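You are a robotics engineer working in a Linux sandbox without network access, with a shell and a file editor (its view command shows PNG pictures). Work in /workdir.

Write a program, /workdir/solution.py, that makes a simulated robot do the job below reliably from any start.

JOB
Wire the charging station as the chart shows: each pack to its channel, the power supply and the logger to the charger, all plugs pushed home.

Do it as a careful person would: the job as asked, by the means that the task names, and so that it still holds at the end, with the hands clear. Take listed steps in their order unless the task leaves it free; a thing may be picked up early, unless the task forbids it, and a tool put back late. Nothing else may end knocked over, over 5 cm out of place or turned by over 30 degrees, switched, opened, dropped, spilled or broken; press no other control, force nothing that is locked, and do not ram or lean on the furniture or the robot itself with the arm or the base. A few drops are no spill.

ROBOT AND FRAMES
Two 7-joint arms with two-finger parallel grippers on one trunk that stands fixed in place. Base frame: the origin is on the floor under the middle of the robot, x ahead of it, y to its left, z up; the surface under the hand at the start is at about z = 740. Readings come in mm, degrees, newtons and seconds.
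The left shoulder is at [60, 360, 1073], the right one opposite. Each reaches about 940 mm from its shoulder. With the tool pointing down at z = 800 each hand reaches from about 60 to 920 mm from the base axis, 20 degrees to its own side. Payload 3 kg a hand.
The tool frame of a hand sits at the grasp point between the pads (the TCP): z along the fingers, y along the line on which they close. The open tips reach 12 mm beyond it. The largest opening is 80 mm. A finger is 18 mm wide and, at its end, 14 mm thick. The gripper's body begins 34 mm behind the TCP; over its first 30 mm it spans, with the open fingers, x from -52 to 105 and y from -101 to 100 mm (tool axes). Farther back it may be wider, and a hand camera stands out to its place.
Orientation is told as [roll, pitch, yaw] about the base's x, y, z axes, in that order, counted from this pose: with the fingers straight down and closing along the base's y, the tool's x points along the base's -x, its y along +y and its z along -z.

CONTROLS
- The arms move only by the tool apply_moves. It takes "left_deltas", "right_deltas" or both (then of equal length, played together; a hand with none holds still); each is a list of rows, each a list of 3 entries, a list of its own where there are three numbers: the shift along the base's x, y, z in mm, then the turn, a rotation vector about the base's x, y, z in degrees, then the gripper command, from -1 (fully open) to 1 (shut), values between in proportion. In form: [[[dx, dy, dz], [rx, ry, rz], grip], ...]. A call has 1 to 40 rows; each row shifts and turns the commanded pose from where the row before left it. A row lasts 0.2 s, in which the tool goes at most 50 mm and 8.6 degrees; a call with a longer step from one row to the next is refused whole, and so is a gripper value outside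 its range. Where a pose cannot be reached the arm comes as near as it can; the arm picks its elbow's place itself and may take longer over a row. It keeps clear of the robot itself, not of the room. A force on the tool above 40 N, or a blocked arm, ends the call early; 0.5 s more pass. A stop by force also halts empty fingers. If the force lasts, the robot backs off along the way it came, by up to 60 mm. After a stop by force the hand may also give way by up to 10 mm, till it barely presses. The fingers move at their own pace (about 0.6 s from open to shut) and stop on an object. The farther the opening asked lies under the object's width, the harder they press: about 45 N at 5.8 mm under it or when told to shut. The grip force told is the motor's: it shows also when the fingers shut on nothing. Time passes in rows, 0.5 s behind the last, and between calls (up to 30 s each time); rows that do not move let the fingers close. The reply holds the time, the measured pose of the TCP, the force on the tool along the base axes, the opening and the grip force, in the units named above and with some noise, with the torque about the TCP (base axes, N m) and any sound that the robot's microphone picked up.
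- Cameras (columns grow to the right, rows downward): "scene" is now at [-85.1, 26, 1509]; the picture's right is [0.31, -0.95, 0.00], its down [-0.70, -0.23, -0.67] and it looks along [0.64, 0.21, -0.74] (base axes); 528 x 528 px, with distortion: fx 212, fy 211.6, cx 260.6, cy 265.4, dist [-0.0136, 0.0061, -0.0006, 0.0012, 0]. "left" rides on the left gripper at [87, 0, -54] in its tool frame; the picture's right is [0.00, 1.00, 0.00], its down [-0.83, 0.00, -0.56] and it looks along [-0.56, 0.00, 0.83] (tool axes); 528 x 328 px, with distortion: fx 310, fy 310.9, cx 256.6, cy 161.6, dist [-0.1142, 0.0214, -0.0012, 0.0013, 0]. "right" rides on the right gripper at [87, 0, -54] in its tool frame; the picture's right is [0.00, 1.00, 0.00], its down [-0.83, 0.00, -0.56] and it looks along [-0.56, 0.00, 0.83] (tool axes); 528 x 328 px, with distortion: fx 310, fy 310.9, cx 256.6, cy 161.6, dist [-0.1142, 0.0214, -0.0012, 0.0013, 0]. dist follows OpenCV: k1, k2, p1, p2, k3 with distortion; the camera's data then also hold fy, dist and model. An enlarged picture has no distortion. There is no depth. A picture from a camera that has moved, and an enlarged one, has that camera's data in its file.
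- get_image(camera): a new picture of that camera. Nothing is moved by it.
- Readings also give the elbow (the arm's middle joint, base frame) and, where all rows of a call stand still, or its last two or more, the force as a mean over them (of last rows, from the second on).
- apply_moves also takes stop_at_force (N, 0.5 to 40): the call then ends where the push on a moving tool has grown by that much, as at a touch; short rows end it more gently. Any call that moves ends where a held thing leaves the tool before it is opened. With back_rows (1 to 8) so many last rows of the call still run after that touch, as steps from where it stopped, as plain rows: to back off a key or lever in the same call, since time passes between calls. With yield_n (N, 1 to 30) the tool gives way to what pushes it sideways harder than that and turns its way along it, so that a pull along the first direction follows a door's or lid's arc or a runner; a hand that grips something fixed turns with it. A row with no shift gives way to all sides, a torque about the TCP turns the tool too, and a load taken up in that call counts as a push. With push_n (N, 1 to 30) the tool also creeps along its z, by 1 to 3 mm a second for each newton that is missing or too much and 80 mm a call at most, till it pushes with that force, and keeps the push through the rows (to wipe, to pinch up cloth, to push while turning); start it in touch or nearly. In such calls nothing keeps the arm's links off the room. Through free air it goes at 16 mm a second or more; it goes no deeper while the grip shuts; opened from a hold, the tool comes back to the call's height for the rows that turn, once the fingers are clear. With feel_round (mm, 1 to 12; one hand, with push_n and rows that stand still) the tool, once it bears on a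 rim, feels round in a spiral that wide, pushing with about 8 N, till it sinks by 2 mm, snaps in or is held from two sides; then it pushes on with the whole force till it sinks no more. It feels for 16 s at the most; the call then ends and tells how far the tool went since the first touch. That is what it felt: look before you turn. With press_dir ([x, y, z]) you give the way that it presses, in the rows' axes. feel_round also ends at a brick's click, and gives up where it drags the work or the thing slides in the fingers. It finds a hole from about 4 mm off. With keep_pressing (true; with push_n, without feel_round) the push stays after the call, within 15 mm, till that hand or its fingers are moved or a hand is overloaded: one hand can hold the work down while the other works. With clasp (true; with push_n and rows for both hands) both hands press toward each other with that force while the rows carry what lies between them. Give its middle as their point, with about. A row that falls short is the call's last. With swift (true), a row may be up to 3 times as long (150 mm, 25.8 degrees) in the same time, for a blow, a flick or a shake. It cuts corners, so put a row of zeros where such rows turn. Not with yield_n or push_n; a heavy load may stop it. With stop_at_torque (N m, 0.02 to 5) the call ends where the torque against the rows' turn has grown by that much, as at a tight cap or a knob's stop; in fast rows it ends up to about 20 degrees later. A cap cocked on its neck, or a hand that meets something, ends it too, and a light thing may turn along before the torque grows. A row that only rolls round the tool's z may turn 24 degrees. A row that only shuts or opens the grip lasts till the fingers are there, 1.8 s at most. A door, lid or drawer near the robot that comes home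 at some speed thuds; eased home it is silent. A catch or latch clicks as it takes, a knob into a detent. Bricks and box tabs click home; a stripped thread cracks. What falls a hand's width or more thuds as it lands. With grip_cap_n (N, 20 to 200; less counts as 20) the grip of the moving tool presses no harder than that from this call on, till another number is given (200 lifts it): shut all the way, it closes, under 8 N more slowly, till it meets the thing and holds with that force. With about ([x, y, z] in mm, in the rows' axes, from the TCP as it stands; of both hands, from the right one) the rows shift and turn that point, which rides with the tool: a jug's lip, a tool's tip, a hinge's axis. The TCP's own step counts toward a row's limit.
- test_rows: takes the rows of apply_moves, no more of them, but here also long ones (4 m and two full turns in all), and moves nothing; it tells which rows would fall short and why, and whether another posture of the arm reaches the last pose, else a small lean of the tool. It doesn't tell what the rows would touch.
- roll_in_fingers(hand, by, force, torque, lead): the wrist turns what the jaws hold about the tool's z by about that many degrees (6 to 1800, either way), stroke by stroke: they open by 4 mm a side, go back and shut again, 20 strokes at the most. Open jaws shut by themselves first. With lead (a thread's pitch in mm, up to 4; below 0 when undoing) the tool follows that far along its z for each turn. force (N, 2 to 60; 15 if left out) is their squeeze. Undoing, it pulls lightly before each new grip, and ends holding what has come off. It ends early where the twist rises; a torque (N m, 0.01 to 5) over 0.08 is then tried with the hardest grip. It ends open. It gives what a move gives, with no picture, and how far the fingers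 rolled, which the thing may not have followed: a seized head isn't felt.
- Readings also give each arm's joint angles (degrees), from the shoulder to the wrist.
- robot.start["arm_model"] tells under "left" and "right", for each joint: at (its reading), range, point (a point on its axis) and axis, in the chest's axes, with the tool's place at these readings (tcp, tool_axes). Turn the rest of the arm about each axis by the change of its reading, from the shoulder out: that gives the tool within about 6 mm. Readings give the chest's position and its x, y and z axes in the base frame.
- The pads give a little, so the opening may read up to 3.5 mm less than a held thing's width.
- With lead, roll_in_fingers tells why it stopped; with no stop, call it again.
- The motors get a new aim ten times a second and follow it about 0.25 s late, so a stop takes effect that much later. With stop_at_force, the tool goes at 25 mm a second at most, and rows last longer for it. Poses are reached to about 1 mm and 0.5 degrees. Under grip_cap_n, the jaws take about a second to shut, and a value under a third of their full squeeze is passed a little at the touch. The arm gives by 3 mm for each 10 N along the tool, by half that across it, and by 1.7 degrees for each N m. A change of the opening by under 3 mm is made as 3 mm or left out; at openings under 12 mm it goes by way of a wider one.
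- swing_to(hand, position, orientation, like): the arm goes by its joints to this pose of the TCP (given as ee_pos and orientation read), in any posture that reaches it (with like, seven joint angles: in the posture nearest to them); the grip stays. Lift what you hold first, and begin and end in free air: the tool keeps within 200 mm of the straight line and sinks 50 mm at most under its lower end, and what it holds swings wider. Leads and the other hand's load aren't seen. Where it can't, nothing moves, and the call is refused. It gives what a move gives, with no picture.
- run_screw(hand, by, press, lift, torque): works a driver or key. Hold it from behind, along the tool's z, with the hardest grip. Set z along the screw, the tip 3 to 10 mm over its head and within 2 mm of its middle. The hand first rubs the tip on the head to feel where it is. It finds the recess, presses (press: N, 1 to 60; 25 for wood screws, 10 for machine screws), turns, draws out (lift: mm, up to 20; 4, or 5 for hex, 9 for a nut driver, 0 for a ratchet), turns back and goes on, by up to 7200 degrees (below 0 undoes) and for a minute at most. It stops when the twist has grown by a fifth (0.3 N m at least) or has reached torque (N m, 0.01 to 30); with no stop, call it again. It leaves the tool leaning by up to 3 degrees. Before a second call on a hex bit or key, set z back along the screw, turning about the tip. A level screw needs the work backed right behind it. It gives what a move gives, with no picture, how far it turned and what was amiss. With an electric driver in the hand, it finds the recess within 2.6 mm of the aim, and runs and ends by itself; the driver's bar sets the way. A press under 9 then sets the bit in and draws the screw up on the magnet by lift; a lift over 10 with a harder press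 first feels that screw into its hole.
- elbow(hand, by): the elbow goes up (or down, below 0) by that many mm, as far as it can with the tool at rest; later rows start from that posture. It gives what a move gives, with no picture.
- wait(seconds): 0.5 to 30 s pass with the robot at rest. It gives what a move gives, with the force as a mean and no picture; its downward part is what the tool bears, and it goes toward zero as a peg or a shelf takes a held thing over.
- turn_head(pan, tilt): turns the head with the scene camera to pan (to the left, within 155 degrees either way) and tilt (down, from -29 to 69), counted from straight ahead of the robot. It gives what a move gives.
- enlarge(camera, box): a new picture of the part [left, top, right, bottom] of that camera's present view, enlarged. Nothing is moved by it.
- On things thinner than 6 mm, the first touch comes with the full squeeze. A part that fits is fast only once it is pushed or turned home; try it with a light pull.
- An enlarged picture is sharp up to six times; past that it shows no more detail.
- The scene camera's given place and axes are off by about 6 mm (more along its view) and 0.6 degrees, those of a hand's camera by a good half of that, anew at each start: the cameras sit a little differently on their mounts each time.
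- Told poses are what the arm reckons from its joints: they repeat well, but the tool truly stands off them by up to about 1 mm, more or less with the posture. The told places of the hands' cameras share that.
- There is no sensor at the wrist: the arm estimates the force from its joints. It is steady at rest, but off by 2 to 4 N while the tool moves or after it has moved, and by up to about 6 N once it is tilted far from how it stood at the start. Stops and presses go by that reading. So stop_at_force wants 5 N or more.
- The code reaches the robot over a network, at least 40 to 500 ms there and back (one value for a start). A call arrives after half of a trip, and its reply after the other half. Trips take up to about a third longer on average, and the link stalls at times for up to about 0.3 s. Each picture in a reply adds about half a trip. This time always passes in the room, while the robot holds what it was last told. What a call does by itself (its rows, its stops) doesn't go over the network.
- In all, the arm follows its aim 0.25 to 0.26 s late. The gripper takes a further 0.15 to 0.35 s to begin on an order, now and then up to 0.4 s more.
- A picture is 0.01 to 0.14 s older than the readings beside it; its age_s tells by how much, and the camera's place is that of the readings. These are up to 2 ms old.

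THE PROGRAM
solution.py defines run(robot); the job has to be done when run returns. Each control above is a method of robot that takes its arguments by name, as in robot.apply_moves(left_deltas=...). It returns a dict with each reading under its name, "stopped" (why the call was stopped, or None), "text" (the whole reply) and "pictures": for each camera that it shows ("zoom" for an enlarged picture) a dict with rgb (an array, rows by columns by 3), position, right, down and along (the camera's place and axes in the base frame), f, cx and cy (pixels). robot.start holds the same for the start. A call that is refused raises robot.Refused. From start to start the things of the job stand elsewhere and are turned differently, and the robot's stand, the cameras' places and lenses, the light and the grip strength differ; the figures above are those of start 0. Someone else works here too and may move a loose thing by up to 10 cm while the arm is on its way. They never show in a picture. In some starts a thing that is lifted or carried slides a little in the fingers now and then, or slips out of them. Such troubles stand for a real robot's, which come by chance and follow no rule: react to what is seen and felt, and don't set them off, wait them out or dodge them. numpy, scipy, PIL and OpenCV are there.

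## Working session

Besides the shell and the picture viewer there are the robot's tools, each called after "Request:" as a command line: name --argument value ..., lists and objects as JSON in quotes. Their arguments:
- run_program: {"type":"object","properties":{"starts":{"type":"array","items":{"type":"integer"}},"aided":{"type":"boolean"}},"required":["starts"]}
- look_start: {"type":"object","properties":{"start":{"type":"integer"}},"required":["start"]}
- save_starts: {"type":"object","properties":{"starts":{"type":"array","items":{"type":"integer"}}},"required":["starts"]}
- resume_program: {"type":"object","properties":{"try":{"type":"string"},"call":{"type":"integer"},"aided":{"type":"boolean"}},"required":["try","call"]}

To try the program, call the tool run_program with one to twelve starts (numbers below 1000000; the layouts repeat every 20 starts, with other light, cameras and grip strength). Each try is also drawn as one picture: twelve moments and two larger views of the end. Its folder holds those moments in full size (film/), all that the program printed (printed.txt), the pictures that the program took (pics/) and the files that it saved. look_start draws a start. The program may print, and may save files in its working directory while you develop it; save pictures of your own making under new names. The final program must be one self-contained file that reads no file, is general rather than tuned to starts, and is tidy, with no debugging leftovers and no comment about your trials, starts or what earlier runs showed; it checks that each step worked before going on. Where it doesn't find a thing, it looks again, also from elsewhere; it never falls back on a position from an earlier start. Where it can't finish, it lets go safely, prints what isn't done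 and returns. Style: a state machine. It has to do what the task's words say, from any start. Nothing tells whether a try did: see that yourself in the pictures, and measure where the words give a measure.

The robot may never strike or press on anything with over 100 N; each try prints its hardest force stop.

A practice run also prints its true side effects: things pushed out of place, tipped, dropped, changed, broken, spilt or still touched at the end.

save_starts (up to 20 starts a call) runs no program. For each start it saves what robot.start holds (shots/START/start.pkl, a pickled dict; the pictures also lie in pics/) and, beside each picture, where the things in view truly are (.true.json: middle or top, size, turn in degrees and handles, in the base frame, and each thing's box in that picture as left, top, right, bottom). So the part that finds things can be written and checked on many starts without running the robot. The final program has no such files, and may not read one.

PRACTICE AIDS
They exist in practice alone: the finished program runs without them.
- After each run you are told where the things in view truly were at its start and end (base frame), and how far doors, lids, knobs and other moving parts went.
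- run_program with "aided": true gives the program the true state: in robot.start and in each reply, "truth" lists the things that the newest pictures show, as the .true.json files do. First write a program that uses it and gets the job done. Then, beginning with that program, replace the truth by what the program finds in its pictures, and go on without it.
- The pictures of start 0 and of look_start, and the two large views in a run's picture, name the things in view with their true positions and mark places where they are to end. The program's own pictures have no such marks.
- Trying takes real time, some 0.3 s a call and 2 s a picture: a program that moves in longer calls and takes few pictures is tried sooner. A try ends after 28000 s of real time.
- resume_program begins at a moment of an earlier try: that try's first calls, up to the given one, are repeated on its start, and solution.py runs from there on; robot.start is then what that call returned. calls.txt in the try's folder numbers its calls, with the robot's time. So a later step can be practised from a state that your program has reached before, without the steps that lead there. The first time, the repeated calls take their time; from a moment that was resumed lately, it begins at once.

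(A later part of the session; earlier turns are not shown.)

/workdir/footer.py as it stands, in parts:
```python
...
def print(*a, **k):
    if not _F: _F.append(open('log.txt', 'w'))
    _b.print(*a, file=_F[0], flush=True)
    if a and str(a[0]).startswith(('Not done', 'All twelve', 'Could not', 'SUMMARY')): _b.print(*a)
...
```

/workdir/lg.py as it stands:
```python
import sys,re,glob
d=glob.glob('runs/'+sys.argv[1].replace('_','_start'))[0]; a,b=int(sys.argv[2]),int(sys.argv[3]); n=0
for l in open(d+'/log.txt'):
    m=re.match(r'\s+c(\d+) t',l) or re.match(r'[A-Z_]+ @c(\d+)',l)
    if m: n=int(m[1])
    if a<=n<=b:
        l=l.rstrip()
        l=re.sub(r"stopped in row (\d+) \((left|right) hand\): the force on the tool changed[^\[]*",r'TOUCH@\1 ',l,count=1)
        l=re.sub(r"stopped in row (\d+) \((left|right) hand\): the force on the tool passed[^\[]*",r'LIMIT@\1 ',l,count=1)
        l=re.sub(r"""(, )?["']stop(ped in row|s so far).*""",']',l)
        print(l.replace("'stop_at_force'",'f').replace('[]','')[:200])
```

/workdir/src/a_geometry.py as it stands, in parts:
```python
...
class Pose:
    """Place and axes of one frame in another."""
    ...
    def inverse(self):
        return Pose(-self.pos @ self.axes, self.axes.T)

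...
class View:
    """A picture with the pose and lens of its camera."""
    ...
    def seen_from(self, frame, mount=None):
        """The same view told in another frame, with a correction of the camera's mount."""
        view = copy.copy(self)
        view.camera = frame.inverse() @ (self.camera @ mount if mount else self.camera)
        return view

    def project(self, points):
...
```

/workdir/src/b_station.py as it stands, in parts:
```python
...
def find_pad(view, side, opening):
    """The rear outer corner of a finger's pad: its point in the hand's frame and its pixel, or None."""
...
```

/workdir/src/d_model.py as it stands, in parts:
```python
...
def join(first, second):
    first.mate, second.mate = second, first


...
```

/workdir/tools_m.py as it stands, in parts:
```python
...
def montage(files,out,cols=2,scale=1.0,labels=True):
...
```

```bash
cd /workdir && cat tools_m.py; cat runs/020_start86/pics/012_zoom.json; python3 -c "
from tools_m import montage
d='runs/020_start86/pics/'
montage([d+'012_zoom.png',d+'015_zoom.png',d+'034_zoom.png',d+'038_zoom.png'],'tmp/m.png',2,1.0,False)"
```

```text
import cv2, numpy as np, sys
def montage(files,out,cols=2,scale=1.0,labels=True):
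    ims=[]
    for f in files:
        im=cv2.imread(f) if isinstance(f,str) else f
        if scale!=1: im=cv2.resize(im,None,fx=scale,fy=scale,interpolation=cv2.INTER_CUBIC if scale>1 else cv2.INTER_AREA)
        im=im.copy()
        if labels and isinstance(f,str): cv2.putText(im,f[-28:],(3,12),cv2.FONT_HERSHEY_SIMPLEX,0.4,(0,255,255),1)
        ims.append(im)
    h=max(i.shape[0] for i in ims); w=max(i.shape[1] for i in ims)
    rows=(len(ims)+cols-1)//cols
    M=np.zeros((rows*h,cols*w,3),np.uint8)
    for k,i in enumerate(ims):
        M[(k//cols)*h:(k//cols)*h+i.shape[0],(k%cols)*w:(k%cols)*w+i.shape[1]]=i
    cv2.imwrite(out,M)
if __name__=='__main__':
    montage(sys.argv[4:],sys.argv[1],int(sys.argv[2]),float(sys.argv[3]))
{"position": [369.0, 354.5, 868.4], "right": [0.0079, 1.0, -0.0028], "down": [0.8247, -0.0049, 0.5656], "along": [0.5655, -0.0068, -0.8247], "f": 421.4, "cx": 253.1, "cy": 68.7, "age_s": 0.016}
```

View /workdir/tmp/m.png

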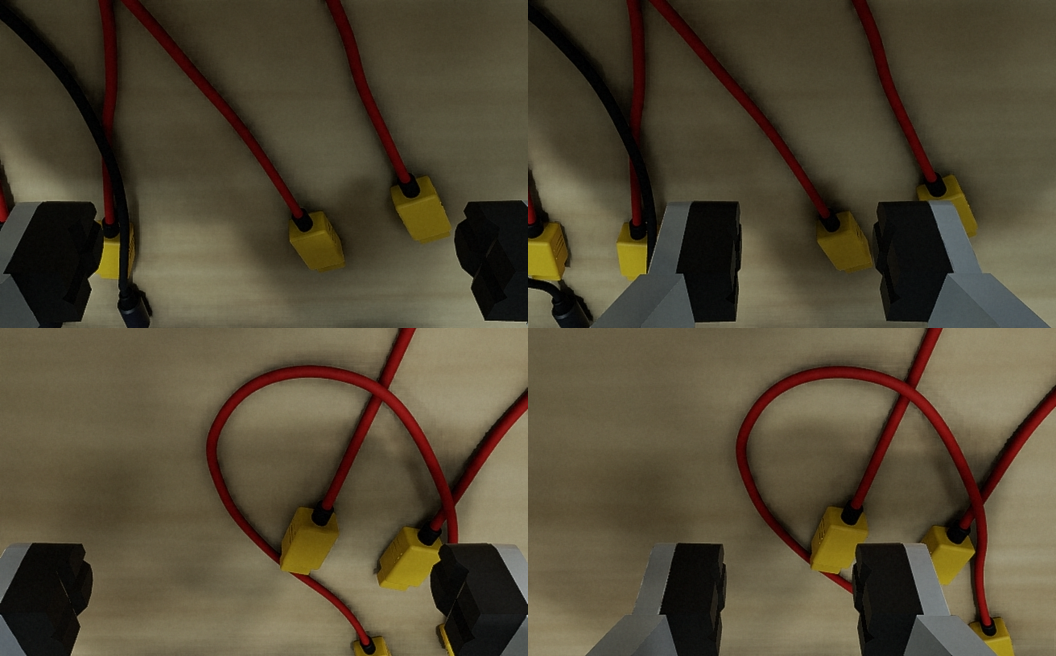

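```bash
cd /workdir && cat > t19.py <<'E'
import sys,glob,json,re,cv2,numpy as np
src=''.join(open(f).read() for f in sorted(glob.glob('src/*.py'))); exec(src)
np.set_printoptions(precision=2,suppress=True,linewidth=200)
def load(f):
    p=json.load(open(f)); p['rgb']=cv2.imread(f[:-5]+'.png')[:,:,::-1].copy(); return View(p)
def hand_of(view):
    # hand pose from the camera pose (nominal mount)
    R=np.array([[0,1,0],[-0.829,0,-0.559],[-0.559,0,0.829]]).T   # camera axes in tool frame
    T=np.diag([-1,1,-1.]); cam=Pose(T@np.array([87,0,-54.]),T@R)
    return view.camera@cam.inverse()
if __name__=='__main__':
    d='runs/020_start86/pics/'
    ims=[]
    for f,o in (('012',79.9),('015',29.7),('034',79.9),('038',29.7)):
        v=load(d+f+'_zoom.json'); h=hand_of(v); print(h.pos,h.yaw,h.pitch)
        im=v.rgb.copy()
        for side in (-1,1):
            r=find_pad(v.seen_from(h),side,o)
            if r:
                e=v.seen_from(h).project(r[0]); print(f,side,r[1],r[1]-e)
                cv2.circle(im,tuple(int(round(x)) for x in r[1]),3,(0,255,0),1); cv2.circle(im,tuple(int(round(x)) for x in e),3,(255,255,0),1)
        ims.append(im[:,:,::-1])
    from tools_m import montage
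    montage(ims,'tmp/m.png',2,1.3,False)
E
python3 t19.py
```

```text
[456.4  353.66 815.09] -0.4509961542289442 -0.4494850189063167
012 -1 [ 39.87 200.76] [1.68 4.2 ]
012 1 [482.39 201.23] [14.37  4.67]
[456.36 353.23 816.  ] -0.4462795210297375 0.13633988599227084
015 -1 [162.68 200.66] [14.52  4.09]
015 1 [400.27 200.6 ] [42.23  4.04]
[ 454.27 -106.34  815.6 ] -0.34266199687298377 -0.19118026584992337
034 -1 [ 30.8  214.62] [-7.38 18.06]
034 1 [493.07 214.83] [25.05 18.27]
[ 453.37 -106.49  816.51] -0.9047196584195799 -0.20190502272550145
038 -1 [147.94 214.87] [-0.22 18.31]
038 1 [375.2  214.64] [17.16 18.08]
```

View /workdir/tmp/m.png

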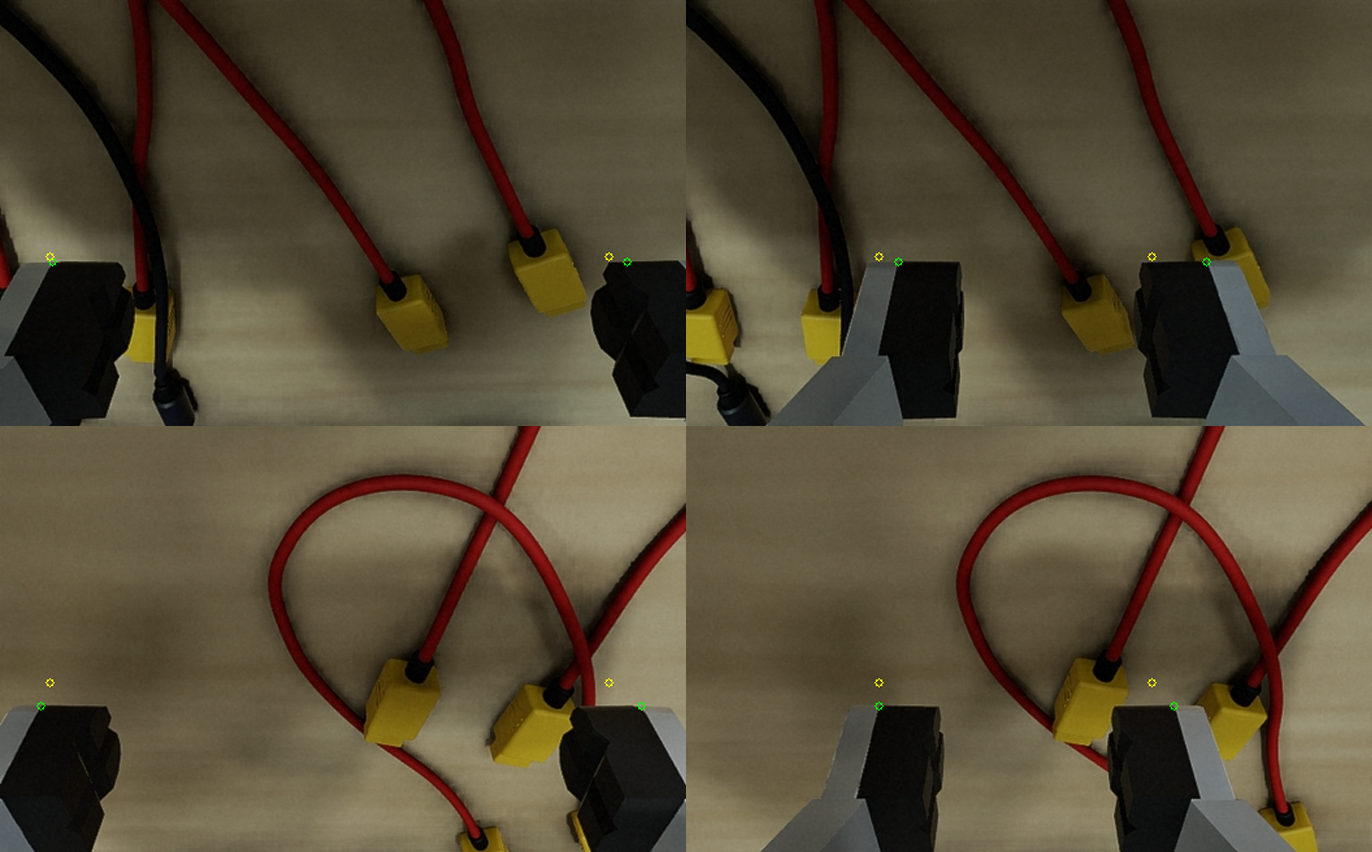

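```bash
cd /workdir && python3 lg.py 020_81 511 526 | sed -E 's/ J( -?[0-9]+){7}//' | cut -c1-200 | grep -vE "rank"; python3 show.py 020_81 57 234 254 403 432 448 526 669
```

```text
   c511 t1081.6 l n3 [-23.4 -20.7  76.6] y0 p-14.7 w 25.3 F [-0.7, 0.6, -0.6]
CHOOSE @c511
    -> - yellow SECURE goal 5 left cost 0
APPROACH @c511
   c512 t1083.0 l n3 [-19.7  19.9  76. ] y0 p-14.8 w 25.3 F [-0.5, 0.8, -0.4]
PRESS @c512
   c513 t1084.2 l n3 [-20.3  19.6  56.6] y0 p-15.4 w 25.3 F [-1.1, 0.7, -0.6]
   c514 t1086.4 l n9 [-20.8  19.7  44.6] y0 p-14.9 w 25.3 F [-0.9, 0.8, 0.4] {f: 6} TOUCH@8 
   c515 t1087.6 l n3 [-20.6  19.5  56.8] y-0 p-14.9 w 25.3 F [-0.7, -0.4, -1.8]
   c516 t1088.9 l n2 [-19.2  23.4  57. ] y0 p-14.9 w 25.3 F [-0.5, -1.0, -1.3]
   c517 t1091.1 l n9 [-20.2  23.2  43.1] y0 p-14.9 w 25.3 F [-0.6, 0.3, 2.3] {f: 6} TOUCH@8 ['heard: pop']
   c518 t1092.4 l n3 [-20.5  22.5  56.2] y0 p-14.9 w 25.3 F [0.2, -0.3, -0.4]
   c519 t1093.4 l n2 [-19.3  16.5  57. ] y-0 p-15.3 w 25.3 F [0.7, -0.1, 0.2]
   c520 t1095.8 l n9 [-20.3  18.2  38.2] y-0 p-14.9 w 25.3 F [0.3, -0.3, 0.2] {f: 6}
   c521 t1097.3 l n2 [-20.3  18.2  38.2] y-0 p-14.9 w 0.0 F [0.3, -0.2, 0.2]
PRESS: a yellow plug has come out
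RECOVER @c521
   c522 t1098.7 l n2 [-20.3  18.2  38.2] y-0 p-14.9 w 24.0 F [0.4, -0.3, 0.2]
   c523 t1101.3 l n10 [-20.2  18.  199.3] y-0 p0.1 w 24.0 F [0.1, 0.9, -1.1]
   c524 t1104.9 l n14 [-339.9  394.4  289.6] y0 p-0.1 w 24.0 F [0.5, 1.1, -1.0]
SURVEY @c524
CHOOSE @c526
    0a:S2? 0b:S4? 1a:S10? 1b:S6? 2a:S1? 2b:(-24,19,-54) 3a:S9? 3b:S7? 4a:S11? 4b:S8? 5a:S0? 5b:S3?
    -> 5b black PRESS goal 3 left cost 0.0 [-19. 100.  38.] yaw 0 tilt 15 open 26
APPROACH @c526
```

View /workdir/tmp/m.png

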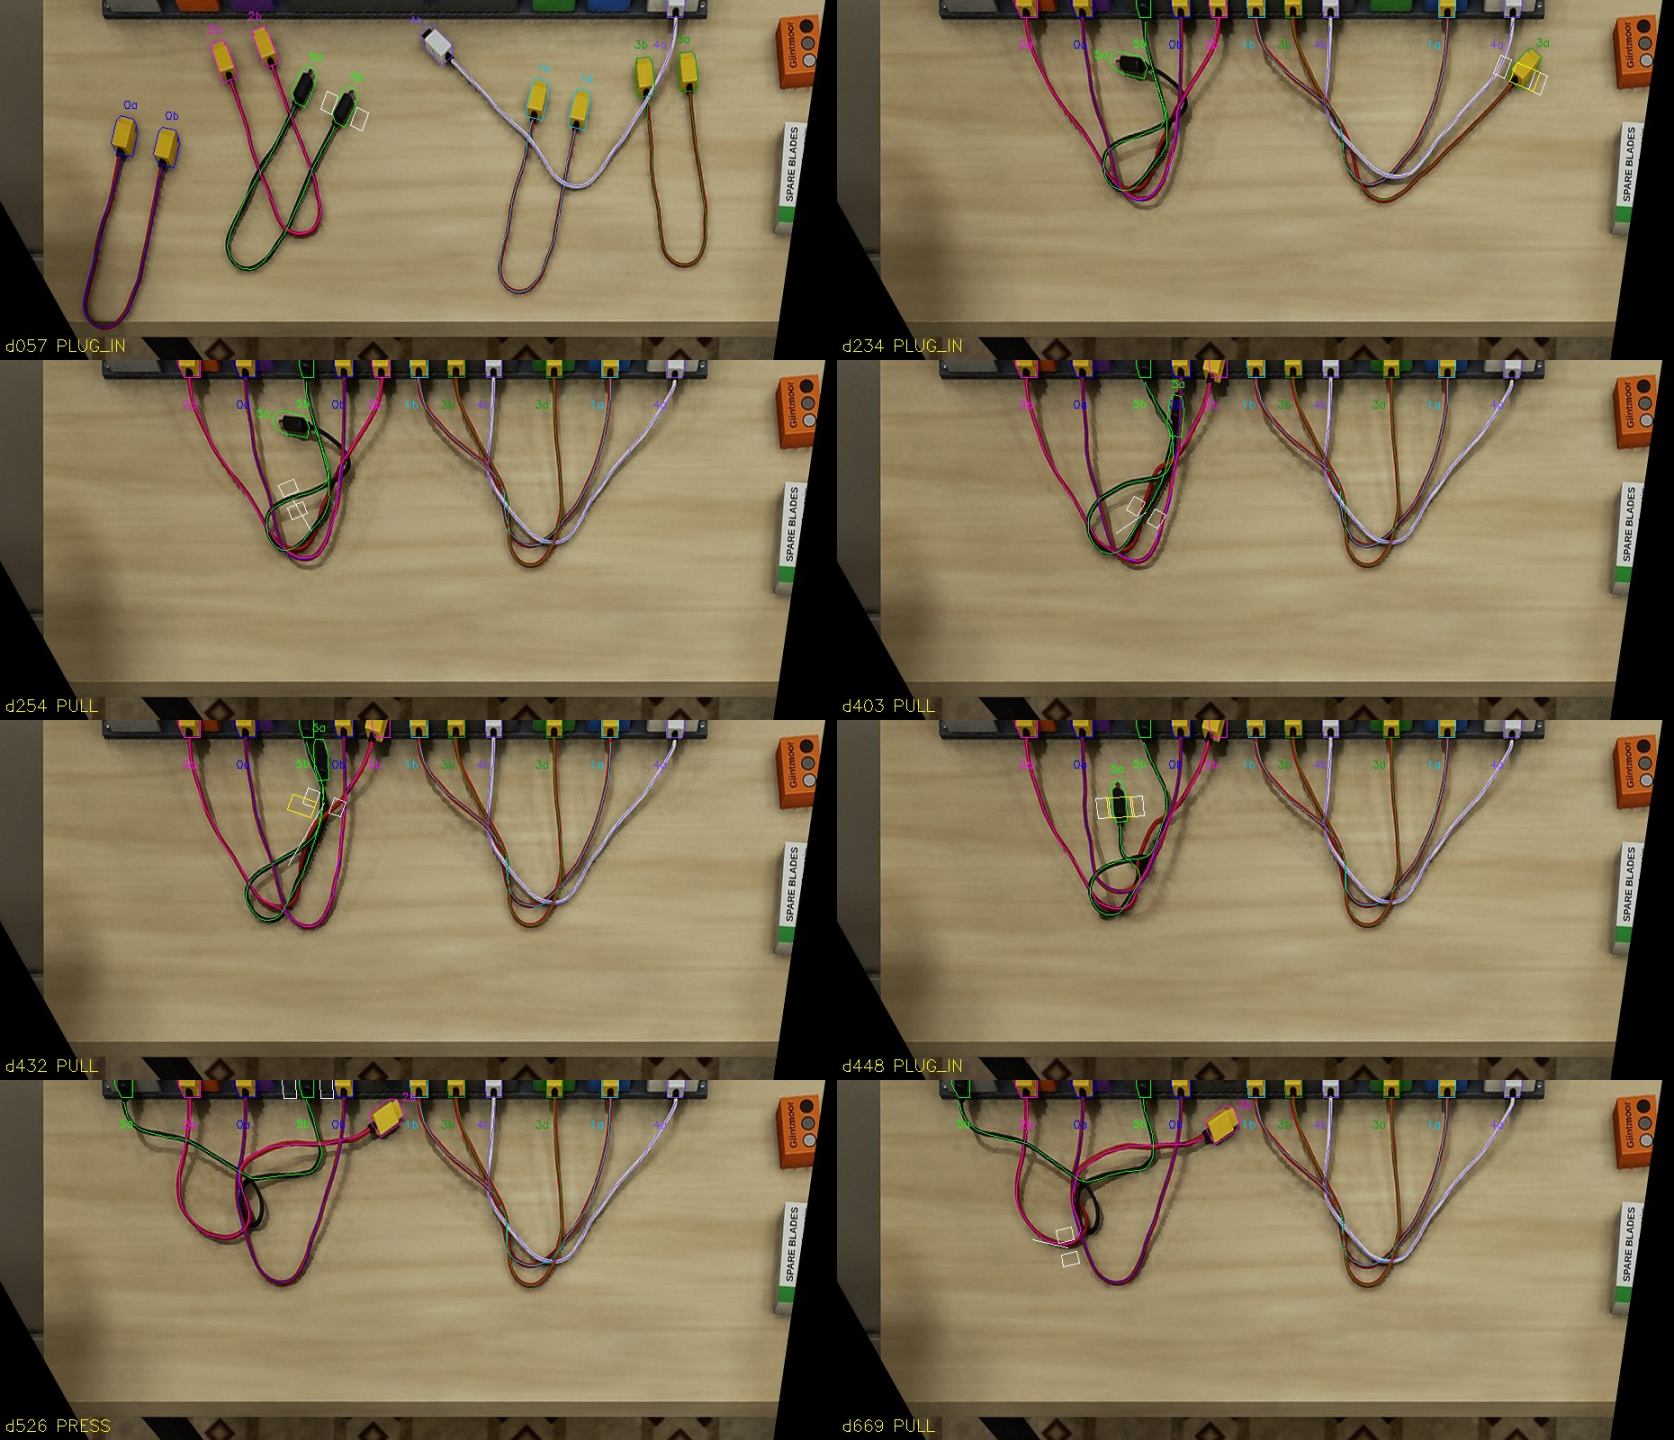

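```bash
cd /workdir && grep -E "^CHOOSE|rank" runs/020_start81/log.txt | head -20 | cut -c1-150; python3 show.py 020_81 73 89 118 131 147 163 179
```

```text
CHOOSE @c41
    rank 4a>11:71.3 5a>0:72.8 5b>3:74.7 2a>1:75.1 2b>4:75.2 1a>9:76.9
CHOOSE @c57
    rank 4b>8:59.6 5b>3:62.0 2a>1:62.8 5a>0:63.5 2b>4:66.4 1a>10:71.4
CHOOSE @c73
    rank 4b>8:51.8 2a>1:54.2 5a>0:55.3 2b>4:55.4 0b>5:66.4 1a>10:69.6
CHOOSE @c89
    rank 4b>8:52.0 2b>5:53.1 5a>0:55.6 0b>4:63.6 1a>10:70.2 1b>7:71.7
CHOOSE @c102
    rank 4b>8:53.2 2b>5:54.8 5a>0:60.0 1b>7:63.7 0b>4:64.8 1a>9:66.0
CHOOSE @c118
    rank 2b>5:48.7 1a>10:53.5 1b>7:53.8 5a>0:55.9 0b>4:58.0 3b>7:62.4
CHOOSE @c131
    rank 2b>5:46.4 5a>0:47.4 1a>10:51.2 1b>7:51.5 0b>4:55.8 3b>7:60.1
CHOOSE @c147
    rank 0b>4:36.1 5a>0:36.4 1a>10:38.5 1b>7:38.7 0a>2:44.1 3b>7:47.4
CHOOSE @c163
    rank 0a>2:47.1 5a>0:47.6 1a>10:51.9 1b>7:52.1 3b>7:60.8 3a>10:65.9
CHOOSE @c179
    rank 5a>0:27.4 1a>10:29.8 1b>7:30.0 3b>7:38.7 3a>10:43.8
```

View /workdir/tmp/m.png

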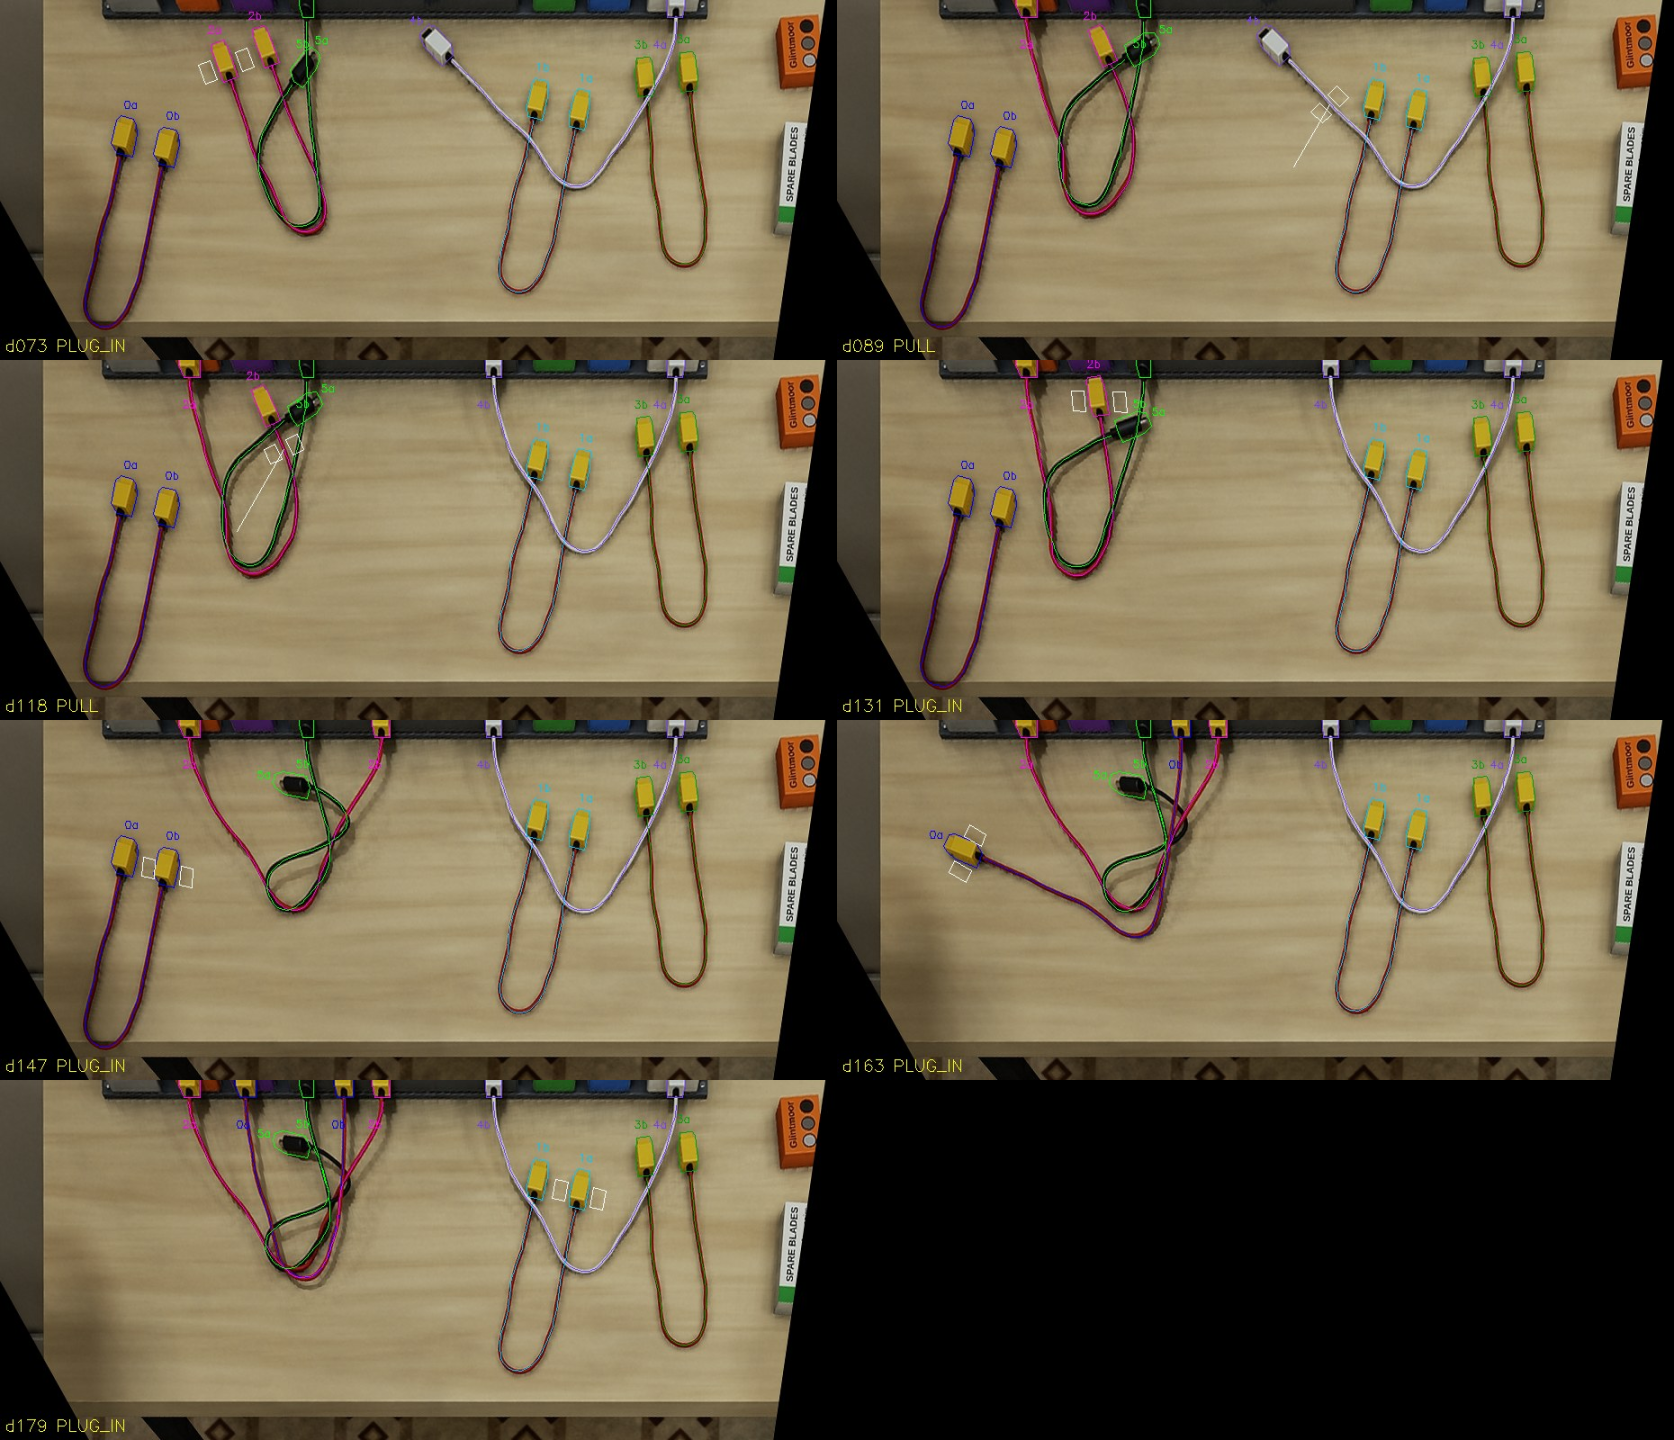

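```bash
cd /workdir && cat src/c_leads.py
```

```text
# --------------------------------------------------------------------------
# Seeing plugs and cords
# --------------------------------------------------------------------------
STRIDE = 4.0


def distance_to(mask):
    return cv2.distanceTransform((~mask).astype(np.uint8), cv2.DIST_L2, 5)


def colour_classes(rgb, on_wood, blur):
    """Share of each lead colour in each pixel, judged against the wood around it."""
    rgb = np.maximum(cv2.GaussianBlur(np.asarray(rgb, np.float32), (0, 0), 0.5), 0) + 3
    r, g, b = np.moveaxis(rgb, -1, 0)
    redness, yellowness = 1 - g / r, 1 - b / g
    wood = on_wood & (yellowness > 0.13) & (yellowness < 0.5) & (redness > 0) & (redness < 0.27) & (r > 35)
    typical = np.median(rgb[wood], 0) if wood.sum() > 50 else np.array([130.0, 110.0, 75.0])
    wood = (wood & (b / r < 1.12 * typical[2] / typical[0])).astype(np.float32)
    local = ((cv2.GaussianBlur(rgb * wood[..., None], (0, 0), blur) + 0.01 * typical)
             / (cv2.GaussianBlur(wood, (0, 0), blur) + 0.01)[..., None])
    light = r / local[..., 0]
    black = ramp(light, 0.55, 0.25)
    yellow = ramp(yellowness - 1 + typical[2] / typical[1], 0.12, 0.36) * ramp(redness, 0.55, 0.42) * ramp(light, 0.3, 0.45)
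    red = ramp(redness, 0.28, 0.55) * ramp(yellowness, 0.7, 0.5) * ramp(light, 0.15, 0.3)
    white = ramp(b / r * local[..., 0] / local[..., 2], 1.06, 1.28) * ramp(light, 0.45, 0.7)
    return {'yellow': yellow, 'red': red, 'white': white, 'black': black * (1 - red)}


def bar_surface(rear, front, width, height, squareness, spacing):
    """Middles and outward area vectors of patches that cover a rounded bar along x."""
    half = np.array([front - rear, width, height]) / 2
    middles, areas = [], []
    for axis, side in itertools.product(range(3), (-1, 1)):
        ticks = [[side] if k == axis else np.linspace(-1, 1, max(2, round(2 * half[k] / spacing)) + 1) for k in range(3)]
        p = np.stack(np.meshgrid(*ticks, indexing='ij'), -1).squeeze(axis)
        section = (abs(p[..., 1]) ** squareness + abs(p[..., 2]) ** squareness) ** (1 / squareness)
        p = half * p / ((abs(p[..., 0]) ** 20 + section ** 20) ** (1 / 20))[..., None]
        middle = (p[1:, 1:] + p[:-1, :-1] + p[1:, :-1] + p[:-1, 1:]).reshape(-1, 3) / 4
        area = np.cross(p[1:, 1:] - p[:-1, :-1], p[1:, :-1] - p[:-1, 1:]).reshape(-1, 3) / 2
        middles.append(middle + [(rear + front) / 2, 0, 0])
        areas.append(area * np.sign((area * middle).sum(1))[:, None])
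    return np.vstack(middles), np.vstack(areas)


def plug_parts(kind, spacing):
    """Surfaces of a plug as (colour, weight, middles, areas); the body comes first."""
    rear, shoulder, tip, width = PLUG_SIZE[kind]
    parts = [(kind, 1.0, (rear, shoulder, width, PLUG_HEIGHT, 2 if kind == 'black' else 14)),
             ('black', 1.0, (rear - RELIEF, rear, 7, 7, 2)),
             (CORD_COLOUR[kind], 1.5, (rear - RELIEF - 12, rear - RELIEF, 4, 4, 2))]
    if kind == 'yellow':
        parts.append((kind, 0.6, (shoulder, tip, 14, 7, 14)))
    return [(colour, weight, *bar_surface(*bar, spacing)) for colour, weight, bar in parts]


def cover(view, field, middles, areas, places, axes):
    """Sum of a field over the outline of a surface, for many poses; and the outline's area."""
    points = middles @ axes.transpose(0, 2, 1) + places[:, None]
    sight = view.camera.pos - points
    distance = norm(sight)
    facing = np.maximum((areas @ axes.transpose(0, 2, 1) * sight).sum(-1), 0) / distance
    facing *= (norm(view.camera.pos - places.mean(0)) / distance) ** 2
    return (sample(field, view.project(points)) * facing).sum(1), facing.sum(1)


def match_plug(view, fields, parts, rows):
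    """Evidence for a plug at poses given as rows of (x, y, z, yaw, pitch, roll), and the most that it could be."""
    axes = Rotation.from_euler('ZYX', rows[:, 3:], degrees=True).as_matrix()
    return sum(weight * np.array(cover(view, fields[colour], middles, areas, rows[:, :3], axes))
               for colour, weight, middles, areas in parts)


def climb(score, start, steps, rounds):
    """Maximise a function of many parameter rows at once, by ever finer patterns."""
    best, steps = np.array(start, float), np.array(steps, float)
    pattern = grid(*[(0, -1, 1) if step else [0] for step in steps])
    for _ in range(rounds):
        for _ in range(8):
            values = score(best + pattern * steps)
            if values.argmax() == 0:
                break
            best = best + pattern[values.argmax()] * steps
        steps /= 2
    return best, values.max()


class TableMap:
    """The table top as seen from one place, laid out flat and sorted into colours."""

    def __init__(self, views, x_range, y_range, step, bulky=False):
        self.camera, self.step = views[0].camera, step
        self.corner = np.array([x_range[1], y_range[1], CORD_RADIUS])
        points = plane_points(self.corner, [0, -1, 0], [-1, 0, 0], (0, np.ptp(y_range)), (0, np.ptp(x_range)), step)
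        margins = np.array([view.margin(points) for view in views])
        self.rgb = np.choose(margins.argmax(0)[..., None], [view.colours(points) for view in views])
        x, y = points[..., 0], points[..., 1]
        seen = margins.max(0) > 1
        station = (x > -7.5) & (abs(y) < 345)
        table = seen & ~station & (x > TABLE_FRONT) & (y < TABLE_LEFT)
        self.classes = colour_classes(self.rgb, table, 10 / step)
        foreign = np.where(table, sum(self.classes.values()) + (self.rgb[..., 1] > self.rgb[..., 0] + 15) > 0.3, ~station)
        foreign |= distance_to(foreign) * step < 1.5
        self.bulky = table & (distance_to((distance_to(~foreign) * step > 21) & ~station | bulky) * step < 28) & foreign
        table &= ~self.bulky
        seen &= ~(self.bulky & (y < 0) & (x > TABLE_FRONT + 30))
        for colour, where in (('yellow', seen & (x < 2)), ('red', seen & (x < 2)), ('white', table), ('black', table)):
            self.classes[colour] = self.classes[colour] * where
        self.bare = table * np.clip(1 - sum(self.classes.values()), 0, 1)
        self.station = station

    def project(self, points):
        sight = np.asarray(points, float) - self.camera.pos
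        flat = self.camera.pos[:2] + sight[..., :2] * ((CORD_RADIUS - self.camera.pos[2]) / sight[..., 2])[..., None]
        return (self.corner[:2] - flat)[..., ::-1] / self.step

    def place(self, uv, z):
        """The point at height z that shows at a pixel."""
        flat = self.corner[:2] - np.asarray(uv, float)[..., ::-1] * self.step
        share = (self.camera.pos[2] - np.asarray(z, float)) / (self.camera.pos[2] - CORD_RADIUS)
        xy = self.camera.pos[:2] + (flat - self.camera.pos[:2]) * share[..., None]
        return np.concatenate([xy, np.broadcast_to(z, xy.shape[:-1])[..., None]], -1)

    def outline(self, points, grow=0.0):
        mask = np.zeros(self.bare.shape, np.uint8)
        cv2.fillConvexPoly(mask, cv2.convexHull(np.round(self.project(points)).astype(np.int32)), 1)
        size = 2 * int(grow / self.step) + 1
        return cv2.dilate(mask, np.ones((size, size), np.uint8)) > 0

    def fields(self, kind, spacing, taken=None):
        """Evidence for and against each part of a plug of this kind, pixel by pixel."""
        fields = {}
        for colour in {kind, 'black', CORD_COLOUR[kind]}:
            others = sum(share for name, share in self.classes.items() if name != colour)
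            field = self.classes[colour] - self.bare - 0.25 * others
            if taken is not None:
                field = np.where(taken, -0.5, field)
            fields[colour] = cv2.GaussianBlur(field.astype(np.float32), (0, 0), 0.45 * spacing / self.step)
        return fields

    def fit_plug(self, kind, fields, spacing, starts):
        """Best pose of a plug lying flat, from rows of (x, y, heading); with the share that shows."""
        parts = plug_parts(kind, spacing)

        def match(rows):
            return match_plug(self, fields, parts, np.insert(rows, [2, 3, 3], [PLUG_HEIGHT / 2, 0, 0], 1))

        values = match(starts)[0]
        first = starts[values.argmax()]
        other = abs(wrap(starts[:, 2] - first[2])) > 50
        seeds = [first] + ([starts[other][values[other].argmax()]] if other.any() else [])
        best, _ = max((climb(lambda rows: match(rows)[0], seed, (2, 2, 8), 4) for seed in seeds), key=lambda result: result[1])
        return level_pose([best[0], best[1], PLUG_HEIGHT / 2, wrap(best[2])]), np.divide(*match(best[None]))[0]

    def find_plugs(self, kind, known):
        """All loose plugs of a kind as (pose, quality), the clearest first.

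        Where a plug is known to have lain, a part of it showing is enough.
        """
        taken = np.zeros(self.bare.shape, bool)
        found = []
        for _ in range(14):
            blobs = cv2.GaussianBlur((self.classes[kind] * ~taken).astype(np.float32), (0, 0), 6 / self.step)
            if blobs.max() < 0.42:
                break
            x, y, _ = self.place(np.unravel_index(blobs.argmax(), blobs.shape)[::-1], PLUG_HEIGHT / 2)
            starts = np.array([(*((x, y, 0) + turn(heading) @ (along, across, 0))[:2], heading)
                               for heading, along, across in grid(range(0, 360, 20), (-2, 4, 10), (-3, 0, 3))])
            pose, quality = self.fit_plug(kind, self.fields(kind, 3.0, taken), 3.0, starts)
            if quality > 0.3:
                found.append((pose, quality))
                taken |= self.outline(pose(plug_corners(kind)))
            else:
                taken |= self.outline(grid((x - 4, x + 4), (y - 4, y + 4), [PLUG_HEIGHT / 2]))
        for old in known:
            if all(norm(pose.pos - old.pos) > 13 for pose, _ in found):
                starts = [*old.pos[:2], old.yaw] + grid(*[range(-9, 10, 3)] * 2, (-15, 0, 15))
                pose, quality = self.fit_plug(kind, self.fields(kind, 3.0), 3.0, starts)
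                if quality > 0.15 and all(norm(other.pos - pose.pos) > 13 for other, _ in found):
                    found.append((pose, quality))
        return sorted(found, key=lambda plug: -plug[1])

    def centre_on_cord(self, kind, pose):
        """The sideways shift that brings a hand's pose over the nearest cord of this kind, or None."""
        across = np.arange(-7, 7.1, 0.5)
        flat = Pose([*pose.pos[:2], CORD_RADIUS + 0.5], turn(pose.yaw))
        share = sample(self.classes[CORD_COLOUR[kind]], self.project(flat(grid(range(-4, 5), across, [0]))))
        profile = ndimage.gaussian_filter1d(share.reshape(9, -1).mean(0), 3)
        best = np.argmax(profile - 0.04 * abs(across))
        return across[best] * flat.axes[:, 1] if profile[best] > 0.35 else None

    def follow_cord(self, kind, poses):
        """Follow the cord from the first of these plugs.

        Returns the best pixel path of a cord's length, and (cost, pixel path) of a cord to each other plug.
        """
        own = cv2.GaussianBlur(self.classes[CORD_COLOUR[kind]].astype(np.float32), (0, 0), 1.0 / self.step)
        toll = (1 - ramp(own, 0.1, 0.85)) * (0.45 + 1.3 * (self.bare + self.station))
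        tails = np.array([pose([[PLUG_SIZE[kind][0] - RELIEF - back, 0, 0] for back in (2, 8)]) for pose in poses])
        droop = tails[:, 0, 2] - PLUG_HEIGHT / 2
        tails = self.project(tails)
        outward = np.arctan2(*(tails[:, 1] - tails[:, 0]).T[::-1])
        bends = np.radians([-32, -20, -12, -6, -2.5, 0, 2.5, 6, 12, 20, 32])
        starts = grid((-2, 0, 2), (-2, 0, 2), (-0.25, 0, 0.25))
        uv, angle, cost = tails[0, 0] + starts[:, :2] / self.step, outward[0] + starts[:, 2], 0.1 * norm(starts)
        history, best = [(uv, None)], [(np.inf, 0, 0)] * len(poses)
        for n in range(1, int((CORD_LENGTH + droop[0] + droop.max() + 50) / STRIDE)):
            parent = np.repeat(np.arange(len(cost)), len(bends))
            bend = np.tile(bends, len(cost))
            angle = angle[parent] + bend
            uv = uv[parent] + STRIDE / self.step * np.c_[np.cos(angle), np.sin(angle)]
            cost = cost[parent] + 0.45 + sample(toll - 0.45, uv) + 9 * bend ** 2
            order = np.argsort(cost)
            cells = np.round(np.c_[uv[order] * self.step / 2.5, angle[order] / 0.2]).astype(np.int64)
            keep = order[np.sort(np.unique(cells @ [1 << 40, 1 << 20, 1], return_index=True)[1])[:600]]
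            uv, angle, cost = uv[keep], angle[keep], cost[keep]
            history.append((uv, parent[keep]))
            for k in range(1, len(poses)):
                excess = (n + 1) * STRIDE - CORD_LENGTH - droop[0] - droop[k]
                total = (cost + (excess / (18 + 0.25 * (droop[0] + droop[k]))) ** 2
                         + 0.35 * self.step * norm(uv - tails[k, 0]) + 3 * (1 + np.cos(angle - outward[k])))
                best[k] = min(best[k], (total.min(), n, total.argmin()))

        def path(n, i):
            points = []
            for places, parents in history[n::-1]:
                points.append(places[i])
                i = None if parents is None else parents[i]
            return np.array(points[::-1])

        return path(int(CORD_LENGTH / STRIDE), 0), [(total, path(n, i)) for total, n, i in best[1:]]


def plug_corners(kind):
    rear, shoulder, tip, width = PLUG_SIZE[kind]
    return np.vstack([grid((rear, shoulder), (-width / 2, width / 2), (-PLUG_HEIGHT / 2, PLUG_HEIGHT / 2)),
                      grid([tip], (1.5 - width / 2, width / 2 - 1.5), (-3, 3))])


def locate_plug(maps, kind, old, sight):
    """The pose of a plug in close views, or None. It may be propped up, hang by its cord or lie on its side.

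    old: where it would be if it lay flat, as seen along sight. The last view is the one from the hand's way down.
    """
    parts, corners = plug_parts(kind, 2.5), plug_corners(kind)
    fields = [near.fields(kind, 2.5) for near in maps]

    def match(rows):
        return sum(match_plug(near, field, parts, rows) for near, field in zip(maps, fields))

    def score(rows):
        lowest = rows[:, 2] + (Rotation.from_euler('ZYX', rows[:, 3:], degrees=True).as_matrix()[:, 2] @ corners.T).min(1)
        return match(rows)[0] - 12 * np.minimum(lowest, 0) ** 2 - 0.4 * abs(rows[:, 4]) - 0.15 * abs(rows[:, 5])

    starts = np.array([[*(old([along, across, 0]) + rise * sight / sight[2]), old.yaw + yaw, pitch, roll]
                       for along, across, rise, yaw, pitch, roll in grid(
                           (-5, 0, 5), (-4, 0, 4), (0, 4, 9, 15, 22, 30), (-24, -12, 0, 12, 24), (-15, 0, 20, 40),
                           [0] if kind == 'black' else (0, 90))])
    best, _ = climb(score, starts[score(starts).argmax()], (2, 2, 2, 6, 8, 0 if kind == 'black' else 16), 3)
    if best[2] < PLUG_HEIGHT / 2 + 3.5 and abs(best[4]) < 9 and abs(best[5]) < 30:
        pose, quality = maps[-1].fit_plug(kind, fields[-1], 2.5, best[None, [0, 1, 3]])
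    else:
        pose, quality = Pose(best[:3], turn(best[3], best[4])), np.divide(*match(best[None]))[0]
    astray = norm(np.cross(pose.pos - old.pos, sight / norm(sight)))
    return pose if quality > 0.3 and astray < 9 and abs(wrap(pose.yaw - old.yaw)) < 35 else None


def gauge_plug(view, kind, expected):
    """Pose in the hand's frame of the plug between the fingers, and how clearly its outline shows."""
    rgb = np.maximum(cv2.GaussianBlur(view.rgb.astype(np.float32), (0, 0), 1.0), 0) + 3
    r, g, b = np.moveaxis(rgb, -1, 0)
    if kind == 'yellow':
        share = ramp(1 - b / g, 0.27, 0.42) * ramp(g / r, 0.45, 0.58) * ramp(g / r, 1.15, 1.0)
        share *= ramp(g / np.percentile(g[share >= min(share.max(), 0.9)], 70), 0.35, 0.6)
    elif kind == 'white':
        share = ramp(b / r, 0.66, 0.82) * ramp(g / np.percentile(g, 80), 0.3, 0.5)
    else:
        share = ramp(np.log(r / np.percentile(r, 85)), -0.7, -1.5)
    scale = view.f[0] / norm(view.camera.pos - expected.pos)
    best = np.array([*expected.pos, expected.pitch])
    prior = best.copy()
    for blur, steps in ((1.3, (1.5, 0.5, 1, 4)), (0.5, (0.6, 0.3, 0.4, 1.5))):
        parts = plug_parts(kind, 1.5 * blur)[:2]
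        field = -2.5 * blur * scale ** 2 * ndimage.gaussian_laplace(share, blur * scale)

        def edge_length(rows):
            axes = np.array([turn(0, pitch) for pitch in rows[:, 3]])
            return sum(cover(view, field, middles, areas, rows[:, :3], axes)[0] * (1 if colour == kind else -1)
                       for colour, _, middles, areas in parts)

        def score(rows):
            return edge_length(rows) - (((rows - prior) / (4, 1, 4, 10)) ** 2).sum(1)

        if blur > 1:
            starts = prior + grid(range(-6, 7, 3), [0], range(-8, 9, 2), range(-24, 25, 6))
            best = starts[score(starts).argmax()]
        best, _ = climb(score, best, steps, 3)
    return Pose(best[:3], turn(0, best[3])), edge_length(best[None])[0]
```

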